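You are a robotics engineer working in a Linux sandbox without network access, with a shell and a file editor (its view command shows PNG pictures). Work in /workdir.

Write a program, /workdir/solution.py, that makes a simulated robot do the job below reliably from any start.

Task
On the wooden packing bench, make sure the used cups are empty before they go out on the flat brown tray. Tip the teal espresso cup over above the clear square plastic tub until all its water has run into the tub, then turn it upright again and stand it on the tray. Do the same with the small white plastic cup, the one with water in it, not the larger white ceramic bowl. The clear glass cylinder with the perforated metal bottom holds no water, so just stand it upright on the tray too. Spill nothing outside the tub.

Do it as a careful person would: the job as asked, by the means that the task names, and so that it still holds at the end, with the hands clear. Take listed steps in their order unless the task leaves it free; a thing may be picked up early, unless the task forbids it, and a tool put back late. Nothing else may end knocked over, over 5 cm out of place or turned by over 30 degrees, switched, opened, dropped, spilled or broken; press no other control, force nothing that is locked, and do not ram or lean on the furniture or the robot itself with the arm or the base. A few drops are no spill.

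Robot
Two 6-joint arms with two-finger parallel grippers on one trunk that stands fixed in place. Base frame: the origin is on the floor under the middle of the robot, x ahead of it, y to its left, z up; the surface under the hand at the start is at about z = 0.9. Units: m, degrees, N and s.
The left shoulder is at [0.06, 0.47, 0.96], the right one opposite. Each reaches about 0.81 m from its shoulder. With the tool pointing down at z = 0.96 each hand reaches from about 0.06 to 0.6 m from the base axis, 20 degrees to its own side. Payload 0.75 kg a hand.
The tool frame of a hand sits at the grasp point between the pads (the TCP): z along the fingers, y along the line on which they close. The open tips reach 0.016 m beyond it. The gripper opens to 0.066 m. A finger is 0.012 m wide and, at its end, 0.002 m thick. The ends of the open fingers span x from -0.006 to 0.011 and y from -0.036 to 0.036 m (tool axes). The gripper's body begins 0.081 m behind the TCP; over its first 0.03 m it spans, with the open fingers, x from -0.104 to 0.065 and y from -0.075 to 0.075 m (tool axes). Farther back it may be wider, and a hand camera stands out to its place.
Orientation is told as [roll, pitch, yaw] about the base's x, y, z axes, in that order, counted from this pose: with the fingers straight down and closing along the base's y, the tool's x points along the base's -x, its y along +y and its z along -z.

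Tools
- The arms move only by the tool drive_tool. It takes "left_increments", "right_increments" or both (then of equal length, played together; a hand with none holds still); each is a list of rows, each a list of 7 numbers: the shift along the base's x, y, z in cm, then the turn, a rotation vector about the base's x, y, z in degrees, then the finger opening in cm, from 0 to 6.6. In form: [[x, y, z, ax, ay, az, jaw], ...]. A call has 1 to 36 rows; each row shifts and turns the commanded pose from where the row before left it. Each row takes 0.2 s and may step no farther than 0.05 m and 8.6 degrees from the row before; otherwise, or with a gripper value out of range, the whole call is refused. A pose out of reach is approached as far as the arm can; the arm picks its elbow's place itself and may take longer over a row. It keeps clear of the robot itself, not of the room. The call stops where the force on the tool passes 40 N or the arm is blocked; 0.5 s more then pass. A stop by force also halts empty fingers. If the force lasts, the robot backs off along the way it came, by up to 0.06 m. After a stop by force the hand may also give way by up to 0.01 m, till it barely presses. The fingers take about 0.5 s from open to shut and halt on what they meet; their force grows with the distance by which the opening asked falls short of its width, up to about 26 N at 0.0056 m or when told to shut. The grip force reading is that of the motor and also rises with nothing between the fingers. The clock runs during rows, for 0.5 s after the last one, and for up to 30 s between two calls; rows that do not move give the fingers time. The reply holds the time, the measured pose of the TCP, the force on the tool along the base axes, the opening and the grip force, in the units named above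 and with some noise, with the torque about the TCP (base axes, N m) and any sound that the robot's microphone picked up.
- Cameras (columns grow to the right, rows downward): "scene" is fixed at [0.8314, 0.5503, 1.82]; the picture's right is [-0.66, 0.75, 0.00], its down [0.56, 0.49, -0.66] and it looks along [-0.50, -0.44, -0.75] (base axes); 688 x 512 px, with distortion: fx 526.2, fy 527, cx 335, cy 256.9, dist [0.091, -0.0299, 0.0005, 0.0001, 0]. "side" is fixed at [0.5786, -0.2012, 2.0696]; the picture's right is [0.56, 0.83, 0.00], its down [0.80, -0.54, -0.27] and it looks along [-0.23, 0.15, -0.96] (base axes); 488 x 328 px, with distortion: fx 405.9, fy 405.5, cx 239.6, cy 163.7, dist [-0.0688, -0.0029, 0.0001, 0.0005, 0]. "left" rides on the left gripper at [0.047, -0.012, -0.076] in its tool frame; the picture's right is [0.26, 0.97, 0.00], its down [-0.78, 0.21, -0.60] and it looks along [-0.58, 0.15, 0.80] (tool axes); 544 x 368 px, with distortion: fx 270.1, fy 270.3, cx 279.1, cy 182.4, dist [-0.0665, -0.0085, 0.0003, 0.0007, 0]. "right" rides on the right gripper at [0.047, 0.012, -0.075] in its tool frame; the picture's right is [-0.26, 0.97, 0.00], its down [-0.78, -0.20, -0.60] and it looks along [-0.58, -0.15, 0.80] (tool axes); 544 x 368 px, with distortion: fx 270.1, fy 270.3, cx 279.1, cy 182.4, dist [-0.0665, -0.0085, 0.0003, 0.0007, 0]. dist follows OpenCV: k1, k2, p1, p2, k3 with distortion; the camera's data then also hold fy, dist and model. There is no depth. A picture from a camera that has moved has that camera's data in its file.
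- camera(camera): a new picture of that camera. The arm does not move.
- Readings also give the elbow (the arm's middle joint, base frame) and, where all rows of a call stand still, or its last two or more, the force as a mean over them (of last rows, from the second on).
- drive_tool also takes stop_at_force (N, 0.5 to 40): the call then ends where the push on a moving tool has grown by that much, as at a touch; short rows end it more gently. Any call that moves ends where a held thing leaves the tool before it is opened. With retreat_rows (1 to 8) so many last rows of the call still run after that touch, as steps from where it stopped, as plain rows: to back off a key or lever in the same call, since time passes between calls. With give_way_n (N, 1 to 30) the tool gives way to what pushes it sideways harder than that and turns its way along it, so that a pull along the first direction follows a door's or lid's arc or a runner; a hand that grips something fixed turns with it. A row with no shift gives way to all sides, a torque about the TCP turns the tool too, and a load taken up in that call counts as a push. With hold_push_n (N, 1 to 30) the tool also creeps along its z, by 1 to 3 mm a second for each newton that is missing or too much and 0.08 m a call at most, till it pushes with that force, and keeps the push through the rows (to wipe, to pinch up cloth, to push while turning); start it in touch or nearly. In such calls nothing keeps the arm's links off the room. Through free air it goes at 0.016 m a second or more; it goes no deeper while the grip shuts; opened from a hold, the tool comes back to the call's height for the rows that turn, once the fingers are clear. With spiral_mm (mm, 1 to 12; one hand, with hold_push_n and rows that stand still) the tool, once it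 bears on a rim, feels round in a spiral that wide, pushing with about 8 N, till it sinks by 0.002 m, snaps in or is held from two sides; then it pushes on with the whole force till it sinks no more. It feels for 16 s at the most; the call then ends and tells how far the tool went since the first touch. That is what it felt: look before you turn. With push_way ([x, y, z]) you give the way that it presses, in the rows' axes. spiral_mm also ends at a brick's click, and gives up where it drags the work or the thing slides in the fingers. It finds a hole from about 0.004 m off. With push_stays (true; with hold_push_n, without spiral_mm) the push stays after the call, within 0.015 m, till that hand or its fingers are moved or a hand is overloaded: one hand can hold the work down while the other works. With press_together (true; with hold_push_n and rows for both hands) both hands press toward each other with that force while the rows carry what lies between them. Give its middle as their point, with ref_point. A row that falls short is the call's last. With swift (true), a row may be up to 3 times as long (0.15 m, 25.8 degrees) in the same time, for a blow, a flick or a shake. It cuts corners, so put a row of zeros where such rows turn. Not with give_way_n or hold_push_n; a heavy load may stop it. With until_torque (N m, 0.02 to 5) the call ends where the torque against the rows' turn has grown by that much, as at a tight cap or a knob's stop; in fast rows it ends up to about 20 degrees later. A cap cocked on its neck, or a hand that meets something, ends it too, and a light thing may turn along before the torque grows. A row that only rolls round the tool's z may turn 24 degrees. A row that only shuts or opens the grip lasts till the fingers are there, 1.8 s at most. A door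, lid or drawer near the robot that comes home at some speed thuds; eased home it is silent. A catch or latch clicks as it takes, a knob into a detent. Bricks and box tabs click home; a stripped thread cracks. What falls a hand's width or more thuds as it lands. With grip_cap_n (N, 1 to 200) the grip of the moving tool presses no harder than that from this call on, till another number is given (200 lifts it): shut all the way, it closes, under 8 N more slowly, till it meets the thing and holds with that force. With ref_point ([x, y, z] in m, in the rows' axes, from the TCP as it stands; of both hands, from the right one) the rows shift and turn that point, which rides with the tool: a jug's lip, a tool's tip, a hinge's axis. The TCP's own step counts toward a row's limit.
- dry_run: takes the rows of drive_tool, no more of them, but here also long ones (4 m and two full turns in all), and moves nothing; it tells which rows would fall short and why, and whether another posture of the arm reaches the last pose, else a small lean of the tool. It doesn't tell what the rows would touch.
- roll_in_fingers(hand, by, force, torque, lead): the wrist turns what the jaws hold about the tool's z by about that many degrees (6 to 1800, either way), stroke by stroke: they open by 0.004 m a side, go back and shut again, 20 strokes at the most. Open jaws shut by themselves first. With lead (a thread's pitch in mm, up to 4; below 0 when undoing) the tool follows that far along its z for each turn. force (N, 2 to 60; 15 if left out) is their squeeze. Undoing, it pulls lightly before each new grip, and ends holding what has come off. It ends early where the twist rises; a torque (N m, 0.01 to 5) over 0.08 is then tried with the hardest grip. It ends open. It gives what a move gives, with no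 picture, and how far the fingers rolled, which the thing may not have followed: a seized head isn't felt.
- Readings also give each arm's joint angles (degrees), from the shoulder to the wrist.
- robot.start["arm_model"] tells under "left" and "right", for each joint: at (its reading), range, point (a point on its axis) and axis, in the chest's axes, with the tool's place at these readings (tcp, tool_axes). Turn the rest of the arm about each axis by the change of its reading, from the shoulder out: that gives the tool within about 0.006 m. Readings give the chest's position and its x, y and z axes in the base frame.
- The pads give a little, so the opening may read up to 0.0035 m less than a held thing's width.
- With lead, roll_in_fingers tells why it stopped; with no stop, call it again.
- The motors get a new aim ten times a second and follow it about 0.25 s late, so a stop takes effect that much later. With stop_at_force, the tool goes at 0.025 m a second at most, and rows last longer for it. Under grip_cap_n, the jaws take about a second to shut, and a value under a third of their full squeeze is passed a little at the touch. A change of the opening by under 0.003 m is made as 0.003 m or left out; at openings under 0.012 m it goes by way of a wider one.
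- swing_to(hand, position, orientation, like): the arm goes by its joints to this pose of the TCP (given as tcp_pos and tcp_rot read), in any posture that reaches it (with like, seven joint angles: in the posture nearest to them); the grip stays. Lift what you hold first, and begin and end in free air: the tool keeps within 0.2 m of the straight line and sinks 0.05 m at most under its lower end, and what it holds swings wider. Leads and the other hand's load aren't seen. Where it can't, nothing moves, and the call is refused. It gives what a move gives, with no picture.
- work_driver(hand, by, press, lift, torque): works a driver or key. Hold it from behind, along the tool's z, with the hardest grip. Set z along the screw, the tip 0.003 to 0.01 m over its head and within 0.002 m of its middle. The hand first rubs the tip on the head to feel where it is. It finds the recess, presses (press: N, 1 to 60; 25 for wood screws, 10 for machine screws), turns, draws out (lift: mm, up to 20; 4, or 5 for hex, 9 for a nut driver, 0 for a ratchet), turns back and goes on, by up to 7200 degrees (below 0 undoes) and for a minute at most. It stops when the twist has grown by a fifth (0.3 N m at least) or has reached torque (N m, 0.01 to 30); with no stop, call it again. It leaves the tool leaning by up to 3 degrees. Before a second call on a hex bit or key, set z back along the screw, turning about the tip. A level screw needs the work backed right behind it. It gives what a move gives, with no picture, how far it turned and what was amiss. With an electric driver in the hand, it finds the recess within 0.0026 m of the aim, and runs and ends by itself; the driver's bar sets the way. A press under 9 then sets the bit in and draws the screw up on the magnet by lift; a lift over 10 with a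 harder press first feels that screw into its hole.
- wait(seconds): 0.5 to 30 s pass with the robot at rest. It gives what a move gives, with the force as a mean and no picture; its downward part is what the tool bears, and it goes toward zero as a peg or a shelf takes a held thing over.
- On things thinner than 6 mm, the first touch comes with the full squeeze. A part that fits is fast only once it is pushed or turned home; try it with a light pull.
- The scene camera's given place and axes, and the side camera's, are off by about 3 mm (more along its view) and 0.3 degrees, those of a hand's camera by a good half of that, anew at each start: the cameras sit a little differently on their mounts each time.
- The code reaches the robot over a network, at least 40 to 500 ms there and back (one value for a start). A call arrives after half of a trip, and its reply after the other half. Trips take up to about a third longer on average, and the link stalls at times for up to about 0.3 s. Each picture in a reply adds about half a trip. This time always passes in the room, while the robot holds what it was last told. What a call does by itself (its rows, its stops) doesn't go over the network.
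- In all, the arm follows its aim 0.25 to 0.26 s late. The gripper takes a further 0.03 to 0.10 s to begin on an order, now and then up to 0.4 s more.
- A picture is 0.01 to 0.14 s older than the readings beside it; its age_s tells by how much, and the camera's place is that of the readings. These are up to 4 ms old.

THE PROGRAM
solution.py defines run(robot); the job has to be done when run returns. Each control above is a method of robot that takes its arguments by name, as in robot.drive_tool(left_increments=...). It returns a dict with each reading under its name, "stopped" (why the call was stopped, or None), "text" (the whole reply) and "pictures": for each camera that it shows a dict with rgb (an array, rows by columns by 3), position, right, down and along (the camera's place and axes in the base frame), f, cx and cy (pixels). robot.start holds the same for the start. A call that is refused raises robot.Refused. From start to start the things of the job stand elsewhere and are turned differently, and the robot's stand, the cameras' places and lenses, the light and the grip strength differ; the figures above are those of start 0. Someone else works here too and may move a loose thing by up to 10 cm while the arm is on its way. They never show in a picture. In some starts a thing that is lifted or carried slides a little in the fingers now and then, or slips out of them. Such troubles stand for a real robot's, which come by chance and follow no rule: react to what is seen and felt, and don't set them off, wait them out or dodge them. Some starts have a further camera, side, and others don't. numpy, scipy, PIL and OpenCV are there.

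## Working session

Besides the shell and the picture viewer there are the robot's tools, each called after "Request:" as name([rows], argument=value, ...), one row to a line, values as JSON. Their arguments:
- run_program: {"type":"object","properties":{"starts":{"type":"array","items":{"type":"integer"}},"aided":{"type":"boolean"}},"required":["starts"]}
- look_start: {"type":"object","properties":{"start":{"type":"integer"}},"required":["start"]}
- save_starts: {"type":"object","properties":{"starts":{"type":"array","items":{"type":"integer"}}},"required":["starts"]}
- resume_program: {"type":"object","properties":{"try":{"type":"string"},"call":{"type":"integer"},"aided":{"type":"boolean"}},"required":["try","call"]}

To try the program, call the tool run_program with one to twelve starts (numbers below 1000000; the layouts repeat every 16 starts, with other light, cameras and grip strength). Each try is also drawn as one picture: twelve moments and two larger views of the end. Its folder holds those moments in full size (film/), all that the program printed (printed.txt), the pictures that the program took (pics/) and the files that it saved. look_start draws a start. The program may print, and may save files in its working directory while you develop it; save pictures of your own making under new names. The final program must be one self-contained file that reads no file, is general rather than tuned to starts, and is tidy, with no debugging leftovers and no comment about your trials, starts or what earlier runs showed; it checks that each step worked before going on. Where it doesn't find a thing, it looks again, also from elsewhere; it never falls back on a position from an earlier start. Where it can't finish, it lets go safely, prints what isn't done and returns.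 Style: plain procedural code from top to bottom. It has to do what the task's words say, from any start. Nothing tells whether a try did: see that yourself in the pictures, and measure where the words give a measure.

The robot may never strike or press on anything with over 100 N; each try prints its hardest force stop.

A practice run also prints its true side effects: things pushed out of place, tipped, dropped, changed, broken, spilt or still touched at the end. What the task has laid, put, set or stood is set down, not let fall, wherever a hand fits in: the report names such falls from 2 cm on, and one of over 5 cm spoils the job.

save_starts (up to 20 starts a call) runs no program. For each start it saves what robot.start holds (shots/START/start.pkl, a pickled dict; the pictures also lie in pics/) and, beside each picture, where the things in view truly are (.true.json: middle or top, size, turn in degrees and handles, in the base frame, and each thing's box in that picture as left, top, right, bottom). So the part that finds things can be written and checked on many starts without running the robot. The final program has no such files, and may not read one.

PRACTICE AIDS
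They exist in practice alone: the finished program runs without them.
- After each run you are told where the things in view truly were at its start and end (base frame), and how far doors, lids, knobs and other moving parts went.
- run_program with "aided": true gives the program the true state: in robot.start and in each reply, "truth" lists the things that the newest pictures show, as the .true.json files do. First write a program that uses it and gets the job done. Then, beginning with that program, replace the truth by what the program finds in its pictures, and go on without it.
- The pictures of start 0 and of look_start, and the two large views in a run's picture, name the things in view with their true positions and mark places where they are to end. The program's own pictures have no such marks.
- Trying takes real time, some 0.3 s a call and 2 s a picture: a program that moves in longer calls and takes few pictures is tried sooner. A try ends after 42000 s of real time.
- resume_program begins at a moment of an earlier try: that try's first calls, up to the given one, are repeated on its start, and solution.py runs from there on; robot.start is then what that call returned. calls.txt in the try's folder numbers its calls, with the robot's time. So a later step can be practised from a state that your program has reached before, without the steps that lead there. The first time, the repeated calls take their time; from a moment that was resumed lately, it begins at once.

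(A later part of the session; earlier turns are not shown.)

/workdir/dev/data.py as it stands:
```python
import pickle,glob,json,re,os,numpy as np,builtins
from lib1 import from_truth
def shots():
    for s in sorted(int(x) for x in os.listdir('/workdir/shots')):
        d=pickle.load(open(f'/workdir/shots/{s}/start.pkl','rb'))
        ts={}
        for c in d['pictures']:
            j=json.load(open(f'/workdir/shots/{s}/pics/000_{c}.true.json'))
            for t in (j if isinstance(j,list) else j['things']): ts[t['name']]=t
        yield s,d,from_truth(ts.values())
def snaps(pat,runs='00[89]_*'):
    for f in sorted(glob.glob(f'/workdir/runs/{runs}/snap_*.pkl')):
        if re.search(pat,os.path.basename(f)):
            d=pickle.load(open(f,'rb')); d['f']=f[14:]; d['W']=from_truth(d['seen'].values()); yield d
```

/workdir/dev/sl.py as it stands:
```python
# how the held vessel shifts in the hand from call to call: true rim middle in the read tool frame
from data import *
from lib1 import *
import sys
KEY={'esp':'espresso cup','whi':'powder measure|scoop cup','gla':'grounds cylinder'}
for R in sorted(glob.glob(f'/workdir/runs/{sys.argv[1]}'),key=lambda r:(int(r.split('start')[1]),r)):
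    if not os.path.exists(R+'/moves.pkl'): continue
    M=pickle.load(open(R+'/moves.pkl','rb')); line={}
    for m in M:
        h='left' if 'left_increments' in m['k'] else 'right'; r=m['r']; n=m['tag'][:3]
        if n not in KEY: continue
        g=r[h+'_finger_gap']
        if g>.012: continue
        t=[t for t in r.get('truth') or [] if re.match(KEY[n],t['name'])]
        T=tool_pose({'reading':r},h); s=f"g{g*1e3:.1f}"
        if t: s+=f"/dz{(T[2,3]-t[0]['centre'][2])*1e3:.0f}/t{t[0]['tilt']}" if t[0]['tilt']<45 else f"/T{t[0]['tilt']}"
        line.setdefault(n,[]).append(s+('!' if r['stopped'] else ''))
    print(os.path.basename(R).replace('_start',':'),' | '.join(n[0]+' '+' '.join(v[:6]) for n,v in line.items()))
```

Request:
run_program(starts=[135,141,12,160,161,162,163,164,167,169,171,175], aided=true)

```text
start 135: the program ran to its end; ended at 213 s after 165 calls; force stops 0; side effects: scoop cup tipped; spilled 25 ml or g; something was spilt; picture: runs/022_start135/film.png
truly, at the start (base frame, m): espresso cup middle [0.343, -0.276, 0.928], turned -20.0 degrees; food tub middle [0.439, -0.067, 0.947], turned 88.0 degrees; serving tray middle [0.43, 0.22, 0.908], turned 90.0 degrees; powder measure middle [0.487, -0.229, 0.923], turned 68.0 degrees; grounds cylinder middle [0.409, 0.46, 0.942], turned -154.0 degrees; bench brush middle [0.6, 0.57, 0.907], turned -82.0 degrees; probe thermometer middle [0.599, 0.343, 0.909], turned -100.0 degrees; passed stamp middle [0.6, -0.325, 0.935], turned -90.0 degrees; decaf stamp middle [0.6, -0.25, 0.935], turned -90.0 degrees
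truly, at the end (base frame, m): espresso cup middle [0.463, 0.125, 0.932], turned -15.0 degrees; food tub middle [0.44, -0.065, 0.947], turned 90.0 degrees; serving tray middle [0.43, 0.22, 0.908], turned 90.0 degrees; powder measure middle [0.588, -0.186, 0.925], turned -170.0 degrees; grounds cylinder middle [0.389, 0.318, 0.946], turned -168.0 degrees; bench brush middle [0.6, 0.57, 0.907], turned -82.0 degrees; probe thermometer middle [0.599, 0.343, 0.909], turned -100.0 degrees; passed stamp middle [0.6, -0.325, 0.935], turned -90.0 degrees; decaf stamp middle [0.6, -0.25, 0.935], turned -90.0 degrees
truly, parts that move: print key slides from 0 (shut) to 3 (open) mm: -0 at the start, -0 to -0 on the way, -0 at the end; kitchen scale tare button slides from 0 (shut) to 2 (open) mm: -0 at the start, -0 to -0 on the way, -0 at the end
Not done: the white cup has not been emptied into the tub.
Not done: the white cup is not seen standing on the tray.

start 141: the program ran to its end; ended at 69 s after 33 calls; force stops 0; side effects: none; picture: runs/022_start141/film.png
truly, at the start (base frame, m): espresso cup middle [0.413, -0.466, 0.928], turned 96.0 degrees; food tub middle [0.49, -0.3, 0.947], turned 90.0 degrees; serving tray middle [0.48, -0.03, 0.908], turned 90.0 degrees; powder measure middle [0.554, -0.538, 0.923], turned -55.0 degrees; grounds cylinder middle [0.435, 0.224, 0.942], turned 162.0 degrees; decaf stamp middle [0.65, -0.5, 0.935], turned -90.0 degrees; passed stamp middle [0.65, -0.575, 0.935], turned -90.0 degrees; cupping bowl middle [0.68, 0.51, 0.931], turned -90.0 degrees
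truly, at the end (base frame, m): espresso cup middle [0.408, -0.033, 0.932], turned 142.0 degrees; food tub middle [0.49, -0.3, 0.947], turned 90.0 degrees; serving tray middle [0.48, -0.03, 0.908], turned 90.0 degrees; powder measure middle [0.403, -0.138, 0.927], turned 7.0 degrees; grounds cylinder middle [0.419, 0.087, 0.946], turned 173.0 degrees; decaf stamp middle [0.65, -0.5, 0.935], turned -90.0 degrees; passed stamp middle [0.65, -0.575, 0.935], turned -90.0 degrees; cupping bowl middle [0.68, 0.51, 0.931], turned -90.0 degrees
truly, parts that move: print key slides from 0 (shut) to 3 (open) mm: -0 at the start, -0 to -0 on the way, -0 at the end

start 12: the program ran to its end; ended at 97 s after 38 calls; force stops 0; side effects: none; picture: runs/022_start12/film.png
truly, at the start (base frame, m): espresso cup middle [0.292, -0.433, 0.928], turned -10.0 degrees; food tub middle [0.39, -0.2, 0.947], turned 90.0 degrees; serving tray middle [0.38, 0.07, 0.908], turned 90.0 degrees; powder measure middle [0.43, -0.377, 0.923], turned -69.0 degrees; grounds cylinder middle [0.335, 0.354, 0.942], turned -47.0 degrees; passed stamp middle [0.55, -0.475, 0.935], turned -90.0 degrees; decaf stamp middle [0.55, -0.4, 0.935], turned -90.0 degrees; bench brush middle [0.55, 0.42, 0.907], turned -82.0 degrees; cupping bowl middle [0.58, 0.61, 0.931], turned -90.0 degrees; probe thermometer middle [0.549, 0.193, 0.909], turned -100.0 degrees; ink pad middle [0.67, -0.52, 0.908], turned -90.0 degrees; cupping bowl middle [0.58, 0.715, 0.931], turned -90.0 degrees; index card middle [0.58, -0.24, 0.901], turned -87.0 degrees
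truly, at the end (base frame, m): espresso cup middle [0.423, -0.034, 0.932], turned -37.0 degrees; food tub middle [0.39, -0.2, 0.947], turned 90.0 degrees; serving tray middle [0.38, 0.07, 0.908], turned 90.0 degrees; powder measure middle [0.307, -0.024, 0.927], turned -56.0 degrees; grounds cylinder middle [0.334, 0.158, 0.946], turned -96.0 degrees; passed stamp middle [0.55, -0.475, 0.935], turned -90.0 degrees; decaf stamp middle [0.55, -0.4, 0.935], turned -90.0 degrees; bench brush middle [0.55, 0.42, 0.907], turned -82.0 degrees; probe thermometer middle [0.549, 0.193, 0.909], turned -100.0 degrees; ink pad middle [0.67, -0.52, 0.908], turned -90.0 degrees; index card middle [0.58, -0.24, 0.901], turned -87.0 degrees

start 160: the program ran to its end; ended at 87 s after 35 calls; force stops 0; side effects: something was spilt; picture: runs/022_start160/film.png
truly, at the start (base frame, m): espresso cup middle [0.282, -0.254, 0.928], turned 96.0 degrees; food tub middle [0.463, -0.11, 0.947], turned 90.0 degrees; serving tray middle [0.38, 0.17, 0.908], turned 90.0 degrees; powder measure middle [0.402, -0.35, 0.923], turned -29.0 degrees; grounds cylinder middle [0.41, 0.53, 0.942], turned 100.0 degrees; passed stamp middle [0.55, -0.375, 0.935], turned -90.0 degrees; bench brush middle [0.55, 0.52, 0.907], turned -82.0 degrees; probe thermometer middle [0.549, 0.293, 0.909], turned -100.0 degrees; decaf stamp middle [0.55, -0.3, 0.935], turned -90.0 degrees; cupping bowl middle [0.58, 0.71, 0.931], turned -90.0 degrees; ink pad middle [0.67, -0.42, 0.908], turned -90.0 degrees
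truly, at the end (base frame, m): espresso cup middle [0.427, 0.064, 0.932], turned -119.0 degrees; food tub middle [0.463, -0.11, 0.947], turned 90.0 degrees; serving tray middle [0.38, 0.17, 0.908], turned 90.0 degrees; powder measure middle [0.308, 0.066, 0.927], turned 33.0 degrees; grounds cylinder middle [0.332, 0.254, 0.946], turned 67.0 degrees; bench brush middle [0.55, 0.52, 0.907], turned -82.0 degrees; passed stamp middle [0.55, -0.375, 0.935], turned -90.0 degrees; probe thermometer middle [0.549, 0.293, 0.909], turned -100.0 degrees; decaf stamp middle [0.55, -0.3, 0.935], turned -90.0 degrees; cupping bowl middle [0.58, 0.71, 0.931], turned -90.0 degrees; ink pad middle [0.67, -0.42, 0.908], turned -90.0 degrees
truly, parts that move: kitchen scale tare button slides from 0 (shut) to 2 (open) mm: -0 at the start, -0 to -0 on the way, -0 at the end

start 161: the program ran to its end; ended at 88 s after 40 calls; force stops 0; side effects: none; picture: runs/022_start161/film.png
truly, at the start (base frame, m): espresso cup middle [0.513, -0.496, 0.928], turned -80.0 degrees; food tub middle [0.546, -0.265, 0.947], turned 90.0 degrees; serving tray middle [0.48, 0.02, 0.908], turned 90.0 degrees; powder measure middle [0.518, -0.396, 0.923], turned 5.0 degrees; grounds cylinder middle [0.46, 0.374, 0.942], turned 91.0 degrees; decaf stamp middle [0.65, -0.45, 0.935], turned -90.0 degrees; passed stamp middle [0.65, -0.525, 0.935], turned -90.0 degrees; bench brush middle [0.65, 0.37, 0.907], turned -82.0 degrees
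truly, at the end (base frame, m): espresso cup middle [0.53, -0.087, 0.932], turned -45.0 degrees; food tub middle [0.546, -0.265, 0.947], turned 90.0 degrees; serving tray middle [0.48, 0.02, 0.908], turned 90.0 degrees; powder measure middle [0.427, -0.092, 0.927], turned 9.0 degrees; grounds cylinder middle [0.427, 0.108, 0.946], turned 74.0 degrees; decaf stamp middle [0.65, -0.45, 0.935], turned -90.0 degrees; passed stamp middle [0.65, -0.525, 0.935], turned -90.0 degrees; bench brush middle [0.65, 0.37, 0.907], turned -82.0 degrees; cupping bowl middle [0.68, 0.56, 0.931], turned -90.0 degrees
truly, parts that move: kitchen scale tare button slides from 0 (shut) to 2 (open) mm: -0 at the start, -0 to -0 on the way, -0 at the end

start 162: the program ran to its end; ended at 76 s after 32 calls; force stops 0; side effects: none; picture: runs/022_start162/film.png
truly, at the start (base frame, m): espresso cup middle [0.391, -0.442, 0.928], turned -6.0 degrees; food tub middle [0.449, -0.272, 0.947], turned -67.0 degrees; serving tray middle [0.43, 0.02, 0.908], turned 90.0 degrees; powder measure middle [0.5, -0.427, 0.923], turned -168.0 degrees; grounds cylinder middle [0.511, 0.283, 0.942], turned 1.0 degrees; decaf stamp middle [0.6, -0.45, 0.935], turned -90.0 degrees; passed stamp middle [0.6, -0.525, 0.935], turned -90.0 degrees; bench brush middle [0.6, 0.37, 0.907], turned -82.0 degrees; cupping bowl middle [0.63, 0.56, 0.931], turned -90.0 degrees; cupping bowl middle [0.63, 0.665, 0.931], turned -90.0 degrees
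truly, at the end (base frame, m): espresso cup middle [0.486, -0.098, 0.932], turned -46.0 degrees; food tub middle [0.449, -0.272, 0.947], turned -67.0 degrees; serving tray middle [0.432, 0.022, 0.908], turned 90.0 degrees; powder measure middle [0.385, -0.076, 0.927], turned 177.0 degrees; grounds cylinder middle [0.407, 0.12, 0.946], turned -16.0 degrees; decaf stamp middle [0.6, -0.45, 0.935], turned -90.0 degrees; passed stamp middle [0.6, -0.525, 0.935], turned -90.0 degrees; bench brush middle [0.6, 0.37, 0.907], turned -82.0 degrees; cupping bowl middle [0.63, 0.56, 0.931], turned -90.0 degrees; cupping bowl middle [0.63, 0.665, 0.931], turned -90.0 degrees
truly, parts that move: print key slides from 0 (shut) to 3 (open) mm: -0 at the start, -0 to -0 on the way, -0 at the end; grinder crank turns from 0 (shut) to 360 (open) degrees: -0 at the start, -0 to -0 on the way, -0 at the end

start 163: the program ran to its end; ended at 76 s after 40 calls; force stops 0; side effects: none; picture: runs/022_start163/film.png
truly, at the start (base frame, m): espresso cup middle [0.439, -0.403, 0.928], turned 72.0 degrees; food tub middle [0.49, -0.2, 0.947], turned 90.0 degrees; serving tray middle [0.48, 0.07, 0.908], turned 90.0 degrees; powder measure middle [0.577, -0.453, 0.923], turned 19.0 degrees; grounds cylinder middle [0.419, 0.402, 0.942], turned 69.0 degrees; passed stamp middle [0.65, -0.475, 0.935], turned -90.0 degrees; decaf stamp middle [0.65, -0.4, 0.935], turned -90.0 degrees; bench brush middle [0.65, 0.42, 0.907], turned -82.0 degrees
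truly, at the end (base frame, m): espresso cup middle [0.396, 0.06, 0.932], turned 131.0 degrees; food tub middle [0.49, -0.2, 0.947], turned 90.0 degrees; serving tray middle [0.481, 0.071, 0.908], turned 90.0 degrees; powder measure middle [0.398, -0.046, 0.927], turned 76.0 degrees; grounds cylinder middle [0.453, 0.16, 0.946], turned 50.0 degrees; passed stamp middle [0.65, -0.475, 0.935], turned -90.0 degrees; decaf stamp middle [0.65, -0.4, 0.935], turned -90.0 degrees; bench brush middle [0.65, 0.42, 0.907], turned -82.0 degrees
truly, parts that move: kitchen scale tare button slides from 0 (shut) to 2 (open) mm: -0 at the start, -0 to -0 on the way, -0 at the end; print key slides from 0 (shut) to 3 (open) mm: -0 at the start, -0 to -0 on the way, -0 at the end

start 164: the program ran to its end; ended at 284 s after 197 calls; force stops 0; side effects: scoop cup tipped; something was spilt; picture: runs/022_start164/film.png
truly, at the start (base frame, m): espresso cup middle [0.395, -0.461, 0.928], turned 162.0 degrees; food tub middle [0.55, -0.274, 0.947], turned 4.0 degrees; serving tray middle [0.48, 0.02, 0.908], turned 90.0 degrees; powder measure middle [0.575, -0.488, 0.923], turned 25.0 degrees; grounds cylinder middle [0.496, 0.275, 0.942], turned 43.0 degrees; decaf stamp middle [0.65, -0.45, 0.935], turned -90.0 degrees; passed stamp middle [0.65, -0.525, 0.935], turned -90.0 degrees; bench brush middle [0.65, 0.37, 0.907], turned -82.0 degrees
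truly, at the end (base frame, m): espresso cup middle [0.412, 0.015, 0.932], turned 177.0 degrees; food tub middle [0.55, -0.274, 0.947], turned 4.0 degrees; serving tray middle [0.483, 0.023, 0.908], turned 90.0 degrees; powder measure middle [0.471, -0.095, 0.929], turned -12.0 degrees; grounds cylinder middle [0.427, 0.104, 0.946], turned 25.0 degrees; decaf stamp middle [0.65, -0.45, 0.935], turned -90.0 degrees; passed stamp middle [0.65, -0.525, 0.935], turned -90.0 degrees; bench brush middle [0.65, 0.37, 0.907], turned -82.0 degrees
truly, parts that move: kitchen scale tare button slides from 0 (shut) to 2 (open) mm: -0 at the start, -0 to -0 on the way, -0 at the end
Not done: the white cup is not seen standing on the tray.

start 167: the program ran to its end; ended at 76 s after 40 calls; force stops 0; side effects: none; picture: runs/022_start167/film.png
truly, at the start (base frame, m): espresso cup middle [0.343, -0.276, 0.928], turned -20.0 degrees; food tub middle [0.439, -0.067, 0.947], turned 88.0 degrees; serving tray middle [0.43, 0.22, 0.908], turned 90.0 degrees; powder measure middle [0.487, -0.229, 0.923], turned 68.0 degrees; grounds cylinder middle [0.409, 0.46, 0.942], turned -154.0 degrees; bench brush middle [0.6, 0.57, 0.907], turned -82.0 degrees; probe thermometer middle [0.599, 0.343, 0.909], turned -100.0 degrees; passed stamp middle [0.6, -0.325, 0.935], turned -90.0 degrees; decaf stamp middle [0.6, -0.25, 0.935], turned -90.0 degrees
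truly, at the end (base frame, m): espresso cup middle [0.448, 0.119, 0.932], turned -16.0 degrees; food tub middle [0.439, -0.067, 0.947], turned 88.0 degrees; serving tray middle [0.431, 0.222, 0.908], turned 90.0 degrees; powder measure middle [0.332, 0.114, 0.927], turned 99.0 degrees; grounds cylinder middle [0.383, 0.31, 0.946], turned -178.0 degrees; bench brush middle [0.6, 0.57, 0.907], turned -82.0 degrees; probe thermometer middle [0.599, 0.343, 0.909], turned -100.0 degrees; passed stamp middle [0.6, -0.325, 0.935], turned -90.0 degrees; decaf stamp middle [0.6, -0.25, 0.935], turned -90.0 degrees
truly, parts that move: kitchen scale tare button slides from 0 (shut) to 2 (open) mm: -0 at the start, -0 to -0 on the way, -0 at the end

start 169: the program ran to its end; ended at 69 s after 32 calls; force stops 0; side effects: none; picture: runs/022_start169/film.png
truly, at the start (base frame, m): espresso cup middle [0.389, -0.469, 0.928], turned -170.0 degrees; food tub middle [0.464, -0.274, 0.947], turned -14.0 degrees; serving tray middle [0.48, 0.07, 0.908], turned 90.0 degrees; powder measure middle [0.565, -0.452, 0.923], turned 71.0 degrees; grounds cylinder middle [0.507, 0.43, 0.942], turned 42.0 degrees; passed stamp middle [0.65, -0.475, 0.935], turned -90.0 degrees; decaf stamp middle [0.65, -0.4, 0.935], turned -90.0 degrees; bench brush middle [0.65, 0.42, 0.907], turned -82.0 degrees
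truly, at the end (base frame, m): espresso cup middle [0.513, -0.042, 0.932], turned -90.0 degrees; food tub middle [0.464, -0.274, 0.947], turned -14.0 degrees; serving tray middle [0.481, 0.072, 0.908], turned 90.0 degrees; powder measure middle [0.403, -0.024, 0.927], turned 92.0 degrees; grounds cylinder middle [0.437, 0.163, 0.946], turned 18.0 degrees; passed stamp middle [0.65, -0.475, 0.935], turned -90.0 degrees; decaf stamp middle [0.65, -0.4, 0.935], turned -90.0 degrees; bench brush middle [0.65, 0.42, 0.907], turned -82.0 degrees
truly, parts that move: print key slides from 0 (shut) to 3 (open) mm: -0 at the start, -0 to -0 on the way, -0 at the end

start 171: the program ran to its end; ended at 76 s after 40 calls; force stops 0; side effects: none; picture: runs/022_start171/film.png
truly, at the start (base frame, m): espresso cup middle [0.312, -0.357, 0.928], turned 73.0 degrees; food tub middle [0.448, -0.104, 0.947], turned 98.0 degrees; serving tray middle [0.38, 0.17, 0.908], turned 90.0 degrees; powder measure middle [0.403, -0.252, 0.923], turned 69.0 degrees; grounds cylinder middle [0.32, 0.491, 0.942], turned -43.0 degrees; passed stamp middle [0.55, -0.375, 0.935], turned -90.0 degrees; bench brush middle [0.55, 0.52, 0.907], turned -82.0 degrees; probe thermometer middle [0.549, 0.293, 0.909], turned -100.0 degrees; decaf stamp middle [0.55, -0.3, 0.935], turned -90.0 degrees; cupping bowl middle [0.58, 0.71, 0.931], turned -90.0 degrees; ink pad middle [0.67, -0.42, 0.908], turned -90.0 degrees
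truly, at the end (base frame, m): espresso cup middle [0.414, 0.08, 0.932], turned -103.0 degrees; food tub middle [0.448, -0.104, 0.947], turned 98.0 degrees; serving tray middle [0.381, 0.172, 0.908], turned 90.0 degrees; powder measure middle [0.297, 0.088, 0.927], turned 93.0 degrees; grounds cylinder middle [0.33, 0.261, 0.946], turned -74.0 degrees; bench brush middle [0.55, 0.52, 0.907], turned -82.0 degrees; passed stamp middle [0.55, -0.375, 0.935], turned -90.0 degrees; probe thermometer middle [0.549, 0.293, 0.909], turned -100.0 degrees; decaf stamp middle [0.55, -0.3, 0.935], turned -90.0 degrees; ink pad middle [0.67, -0.42, 0.908], turned -90.0 degrees

start 175: the program ran to its end; ended at 72 s after 40 calls; force stops 0; side effects: none; picture: runs/022_start175/film.png
truly, at the start (base frame, m): espresso cup middle [0.387, -0.414, 0.928], turned 143.0 degrees; food tub middle [0.458, -0.153, 0.947], turned -177.0 degrees; serving tray middle [0.4, 0.199, 0.908], turned -91.0 degrees; powder measure middle [0.459, -0.276, 0.923], turned 1.0 degrees; grounds cylinder middle [0.355, 0.458, 0.942], turned -17.0 degrees; passed stamp middle [0.6, -0.425, 0.935], turned -90.0 degrees; bench brush middle [0.6, 0.47, 0.907], turned -82.0 degrees; decaf stamp middle [0.6, -0.35, 0.935], turned -90.0 degrees; probe thermometer middle [0.599, 0.243, 0.909], turned -100.0 degrees; cupping bowl middle [0.63, 0.66, 0.931], turned -90.0 degrees
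truly, at the end (base frame, m): espresso cup middle [0.449, 0.086, 0.932], turned -103.0 degrees; food tub middle [0.458, -0.153, 0.947], turned -177.0 degrees; serving tray middle [0.401, 0.2, 0.908], turned -91.0 degrees; powder measure middle [0.338, 0.078, 0.927], turned 14.0 degrees; grounds cylinder middle [0.359, 0.288, 0.946], turned -40.0 degrees; passed stamp middle [0.6, -0.425, 0.935], turned -90.0 degrees; bench brush middle [0.6, 0.47, 0.907], turned -82.0 degrees; decaf stamp middle [0.6, -0.35, 0.935], turned -90.0 degrees; probe thermometer middle [0.599, 0.243, 0.909], turned -100.0 degrees; cupping bowl middle [0.63, 0.66, 0.931], turned -90.0 degrees
```

```bash
cd /workdir/dev; python3 sl.py '022*'; cd ../runs; head -60 022_start135/log.txt | cut -c1-260
```

```text
022:12 e g6.6/dz12/t4 g6.6/dz11/t4 g6.2/T106 g5.5/dz11/t9 | w g5.5/dz10/t2 g4.3/dz13/t8 g4.3/T111 g4.3/dz12/t8 | g g0.0/dz18/t0 g0.0/dz117/t0 g5.1/dz13/t8 g3.9/dz19/t5
022:135 e g9.0/dz22/t8 g5.7/dz35/t14 g5.7/T96 g5.7/dz30/t15 | w g6.6/dz14/t3 g0.0/T56! g0.0/T61 g0.0/T61 g0.0/T61 g0.0/T61 | g g3.1/dz14/t7 g3.1/dz13/t7
022:141 e g6.5/dz18/t2 g5.3/dz18/t12 g5.0/T101 g5.0/dz20/t9 g5.0/dz20/t9 | w g6.4/dz13/t1 g6.2/dz12/t1 g5.2/T104 g5.2/dz15/t9 | g g4.1/dz22/t3 g4.1/dz22/t2
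022:160 e g7.8/dz20/t5 g7.4/dz16/t7 g5.5/T94 g5.5/dz21/t14 | w g5.5/dz17/t1 g5.5/dz17/t2 g5.5/T110 g5.5/dz18/t1 | g g2.3/dz15/t5 g2.3/dz15/t3
022:161 e g8.0/dz18/t3 g5.7/dz23/t11 g5.7/T99 g5.7/dz21/t10 | w g5.5/dz13/t1 g5.5/dz14/t1 g5.3/T111 g5.3/dz15/t3 | g g3.0/dz14/t5 g3.0/dz14/t6
022:162 e g5.3/dz4/t9 g5.2/dz4/t9 g4.9/T103 g4.9/dz12/t2 | w g7.2/dz6/t8 g6.8/dz13/t3 g6.6/T111 g6.6/dz9/t3 | g g2.7/dz20/t6 g2.6/dz19/t7
022:163 e g8.0/dz18/t2 g7.2/dz20/t2 g6.8/T107 g6.8/dz23/t4 | w g6.1/dz11/t1 g5.3/dz13/t4 g4.6/T113 g4.6/dz16/t8 | g g2.7/dz14/t3 g2.7/dz14/t3
022:164 e g5.4/dz6/t10 g5.1/dz9/t9 g5.1/T107 g4.2/dz7/t12 | w g5.7/dz2/t19 g4.8/dz7/t19 g4.8/T93 g4.5/dz11/t20 | g g4.5/dz27/t0 g4.2/dz28/t4
022:167 e g9.6/dz23/t6 g9.0/dz28/t4 g9.0/T106 g8.7/dz23/t7 | w g6.8/dz18/t4 g6.5/dz15/t6 g6.5/T104 g6.5/dz21/t4 | g g4.0/dz16/t3 g3.7/dz15/t2
022:169 e g8.8/dz8/t7 g8.2/dz12/t6 g8.0/T103 g8.0/dz7/t7 | w g8.4/dz2/t1 g7.1/dz9/t9 g7.1/T111 g7.1/dz4/t7 | g g4.4/dz15/t6 g4.2/dz16/t4
022:171 e g8.3/dz14/t3 g7.8/dz20/t3 g7.0/T106 g5.7/dz15/t14 | w g9.6/dz5/t4 g2.3/dz14/t18 g1.8/T95 g1.8/dz16/t20 | g g2.9/dz17/t2 g2.9/dz16/t1
022:175 e g8.4/dz15/t12 g6.2/dz20/t16 g5.9/T94 g5.9/dz22/t15 | w g4.2/dz15/t3 g3.3/dz18/t5 g2.8/T108 g2.8/dz18/t9 | g g4.5/dz27/t0 g4.3/dz28/t3
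side hidden
   find tray 1 0.21 top [2.41] (array([0.43 , 0.225, 0.9  ]), 0) ('err', array([0., 5., 0.]), 0)
   find tub 1 0.21 top [1.87] (array([ 0.444, -0.063,  0.9  ]), 0) ('err', array([ 5.,  4., -0.]), -88)
   find espresso cup 3 0.21 top [1.74 0.35 1.84] (array([ 0.332, -0.263,  0.956]), -20) ('err', array([2., 8., 0.]), 0)
   find white cup 3 0.21 top [1.5  0.59 0.92] (array([ 0.492, -0.222,  0.945]), 0) ('err', array([6., 7., 0.]), -68)
   find glass 3 0.21 top [1.18 1.71 0.57] (array([0.405, 0.456, 0.985]), 0) ('err', array([-4., -4.,  0.]), 154)
1 esp-closein rows14 t 5.6 right [0.2872, -0.3016, 0.9991] [-11.6, -44.0, 85.4] lag [-1. -1.  3.] F [-0.1, -3.6, 8.0] gap 0.0341 [11.6, -30.3, 0.0, 141.6, 49.0, 52.2, -94.7]  
   find espresso cup hand 0.035 top [1.73] (array([ 0.332, -0.278,  0.965]), -20) ('err', array([ 2., -7.,  9.]), 0)
   find tub 1 0.13 top [1.86] (array([ 0.444, -0.063,  0.9  ]), 0) ('err', array([5., 4., 0.]), -88)
4 esp-closein rows9 t 8.7 right [0.3066, -0.2693, 0.9544] [-11.8, -44.4, 85.9] lag [ 1. -0.  5.] F [2.7, -2.3, 10.8] gap 0.009 [18.9, -18.8, 0.0, 143.1, 59.7, 39.6, -104.9]  
      truth espresso cup [0.34, -0.279, 0.932] -24.0 8 [0.897, 0.967]
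5 esp-pour rows11 t 11.5 right [0.4013, -0.0696, 1.0924] [-9.8, -43.6, 110.1] lag [-1. -1. -7.] F [-16.0, -12.3, -8.7] gap 0.0057 [36.3, 16.3, 0.0, 73.0, 40.0, 69.8, -77.0]  
      truth espresso cup [0.437, -0.05, 1.057] 14.0 14 [1.022, 1.091]
   find tub 1 0.13 top [1.86] (array([ 0.441, -0.063,  0.9  ]), 0) ('err', array([2., 4., 0.]), -88)
7 esp-pour rows25 t 17.2 right [0.4208, -0.0951, 1.0558] [25.2, 62.8, -166.8] lag [  2.   4. -22.] F [9.5, 20.1, -2.0] gap 0.0057 [66.3, 22.5, 0.0, 82.2, -68.0, 75.9, -92.4]  
      truth espresso cup [0.46, -0.058, 1.056] 74.0 96 [1.016, 1.097]
8 esp-stand rows30 t 23.8 right [0.4151, 0.1193, 0.9871] [-10.7, -42.3, 71.5] lag [ -4.  -2. -12.] F [-15.7, -25.9, -4.7] gap 0.0057 [59.7, 44.1, 0.0, 46.3, -3.8, 46.5, -6.1]  
      truth espresso cup [0.456, 0.112, 0.957] -25.0 15 [0.92, 0.995]
   find tray 1 0.13 top [2.11] (array([0.43, 0.22, 0.9 ]), 0) ('err', array([0., 0., 0.]), 0)
10 esp-stand-setdown-withdraw rows14 t 27.6 right [0.4035, 0.0972, 1.0111] [-10.5, -41.4, 70.9] lag [  2.   2. -32.] F [16.3, 25.8, 2.1] gap 0.0341 [59.7, 37.2, 0.0, 53.7, -4.2, 46.9, -5.6]  
      truth espresso cup [0.463, 0.125, 0.932] -15.0 0 [0.904, 0.96]
   find espresso cup hand 0.035 top [1.75] (array([0.453, 0.126, 0.962]), -15) ('err', array([ 3., -3.,  2.]), 0)
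12 whi-closein rows10 t 30.6 right [0.444, -0.2329, 0.9817] [1.1, -36.1, 52.3] lag [-0.  2. -9.] F [13.6, 6.5, 2.4] gap 0.0341 [24.2, 1.7, 0.0, 110.9, 28.1, 38.6, -46.1]  
   find white cup hand 0.035 top [1.52] (array([ 0.49 , -0.232,  0.945]), 0) ('err', array([ 3., -4.,  0.]), -68)
   find tub 1 0.13 top [1.85] (array([ 0.444, -0.063,  0.9  ]), 0) ('err', array([ 5.,  4., -0.]), -88)
15 whi-closein rows9 t 33.7 right [0.4679, -0.2118, 0.9369] [-0.2, -37.7, 52.7] lag [ 1. -1.  2.] F [-4.3, -3.9, 6.1] gap 0.0066 [25.9, 10.0, 0.0, 110.1, 33.4, 29.6, -51.7]  
      truth white cup [0.482, -0.226, 0.923] 69.0 3 [0.898, 0.949]
16 whi-pour rows10 t 36.0 right [0.4543, -0.1361, 1.0635] [0.5, -35.5, 41.1] lag [  22. -102.  -26.] F [15.5, 13.4, 4.7] gap 0.0 [39.7, 8.2, 0.0, 86.1, 1.7, 50.3, -2.2] stopped in row 7 (right hand): the held thing left the tool; the commanded pose is now the 
      truth tub [0.44, -0.065, 0.947] 90.0 0 [0.9, 0.995]
      truth white cup [0.561, -0.205, 0.927] -147.0 56 [0.879, 0.974]
17 whi-letgo-withdraw rows6 t 37.8 right [0.4382, -0.1517, 1.1514] [0.8, -34.8, 41.2] lag [ 3.  2. -6.] F [0.6, 0.9, -9.2] gap 0.0 [39.3, 5.3, 0.0, 72.8, 2.0, 67.3, -2.3]  
      truth white cup [0.562, -0.204, 0.925] -142.0 61 [0.878, 0.973]
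   find white cup 2 0.13 top [0.94 0.49] None 
20 whi-search rows15 t 41.6 right [0.3082, -0.6024, 1.1465] [0.3, -2.4, 45.2] lag [-2. -2. 17.] F [-9.0, 6.1, -11.7] gap 0.0 [-29.8, -12.9, 0.0, 87.3, 2.4, 105.2, -74.4]  
   find white cup 2 0.13 top [0.93 0.58] None 
23 whi-search rows11 t 44.7 right [0.3246, -0.3355, 1.1473] [0.1, -1.4, 35.1] lag [-5. -6. 17.] F [-10.0, -7.3, -10.2] gap 0.0 [26.8, -10.6, 0.0, 84.9, 0.3, 104.4, -8.4]  
   find white cup 2 0.13 top [0.94 0.46] None 
26 whi-search rows15 t 48.5 right [0.3271, -0.2545, 1.1458] [-0.8, -2.3, -44.8] lag [-3. -5. 16.] F [-11.2, -10.8, -12.9] gap 0.0 [40.2, -0.4, 0.0, 74.0, -2.4, 107.0, 84.3]  
   find white cup 2 0.13 top [0.94 1.09] (array([ 0.556, -0.188,  0.945]), 0) ('err', array([ -6.,  16., -28.]), 142)
29 whi-closein rows17 t 53.0 right [0.5066, -0.2158, 1.0056] [0.6, -38.3, 67.3] lag [-6. -4. 15.] F [-9.4, -3.2, 0.4] gap 0.0341 [19.1, 14.6, 0.0, 89.4, 35.3, 54.3, -64.0]  
   find white cup hand 0.035 top [0.64] None 
   find white cup 2 0.13 top [0.94 0.64] None 
32 whi-closein-search rows16 t 57.1 right [0.3114, -0.605, 1.1386] [1.9, -2.2, 44.8] lag [ 1. -5.  9.] F [0.5, 0.5, -9.8] gap 0.0341 [-30.0, -11.5, 0.0, 87.6, 2.7, 105.2, -74.3]  
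   find white cup 2 0.13 top [0.94 0.79] None 
35 whi-closein-search rows11 t 60.2 right [0.3242, -0.3367, 1.1464] [0.2, -1.5, 34.9] lag [-6. -7. 16.] F [-11.6, -6.5, -9.8] gap 0.0341 [26.5, -10.8, 0.0, 85.3, 0.5, 104.1, -8.3]  
   find white cup 2 0.13 top [0.94 0.98] (array([ 0.561, -0.19 ,  0.945]), 0) ('err', array([ -1.,  14., -28.]), 142)
38 whi-closein rows8 t 62.8 right [0.5392, -0.2387, 1.0095] [0.1, -38.9, 30.0] lag [-3. -2. 19.] F [1.3, 0.9, 6.1] gap 0.0341 [24.4, 11.3, 0.0, 93.6, 6.1, 36.4, -9.3]  
   find white cup hand 0.035 top [0.58] None 
   find white cup 2 0.13 top [0.94 0.69] None 
41 whi-closein-search rows16 t 67.0 right [0.308, -0.6043, 1.1404] [1.6, -2.3, 44.7] lag [-2. -4. 10.] F [-3.3, 3.1, -10.3] gap 0.0341 [-30.3, -12.2, 0.0, 87.9, 2.7, 105.3, -74.4]  
   find white cup 2 0.13 top [0.94 0.86] None 
44 whi-closein-search rows11 t 70.0 right [0.3269, -0.3366, 1.1466] [0.1, -1.5, 35.0] lag [-3. -7. 17.] F [-10.8, -6.9, -11.1] gap 0.0341 [26.3, -10.4, 0.0, 84.8, 0.3, 104.2, -8.6]  
   find white cup 2 0.13 top [0.94 0.9 ] (array([ 0.564, -0.19 ,  0.945]), 0) ('err', array([  2.,  14., -28.]), 142)
47 whi-closein rows12 t 73.5 right [0.5398, -0.2404, 1.0041] [1.7, -39.1, 103.5] lag [-4. -5. 13.] F [-26.2, -4.7, -6.2] gap 0.0341 [11.9, 36.5, 0.0, 54.8, 39.0, 91.7, -92.1]  
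   find white cup hand 0.035 top [0.9] (array([ 0.564, -0.197,  0.936]), 0) ('err', array([  2.,   7., -37.]), 142)
   find tub 1 0.13 top [1.82] (array([ 0.444, -0.06 ,  0.9  ]), 0) ('err', array([4., 5., 0.]), -90)
50 whi-closein rows9 t 76.5 right [0.5305, -0.2071, 0.9445] [0.4, -39.5, 104.9] lag [-3. -5. 18.] F [4.3, 0.7, 7.1] gap 0.0 [15.6, 37.6, 0.0, 64.4, 40.0, 80.7, -97.2]  
      truth white cup [0.572, -0.198, 0.925] -151.0 61 [0.878, 0.973]
51 whi-closein-withdraw rows6 t 78.2 right [0.5379, -0.2317, 1.0209] [2.7, -39.3, 103.4] lag [-2. -3.  2.] F [-15.2, -2.3, -9.0] gap 0.0 [12.8, 37.4, 0.0, 50.0, 39.4, 95.0, -88.9]  
   find white cup 2 0.13 top [0.93 0.71] None 
```

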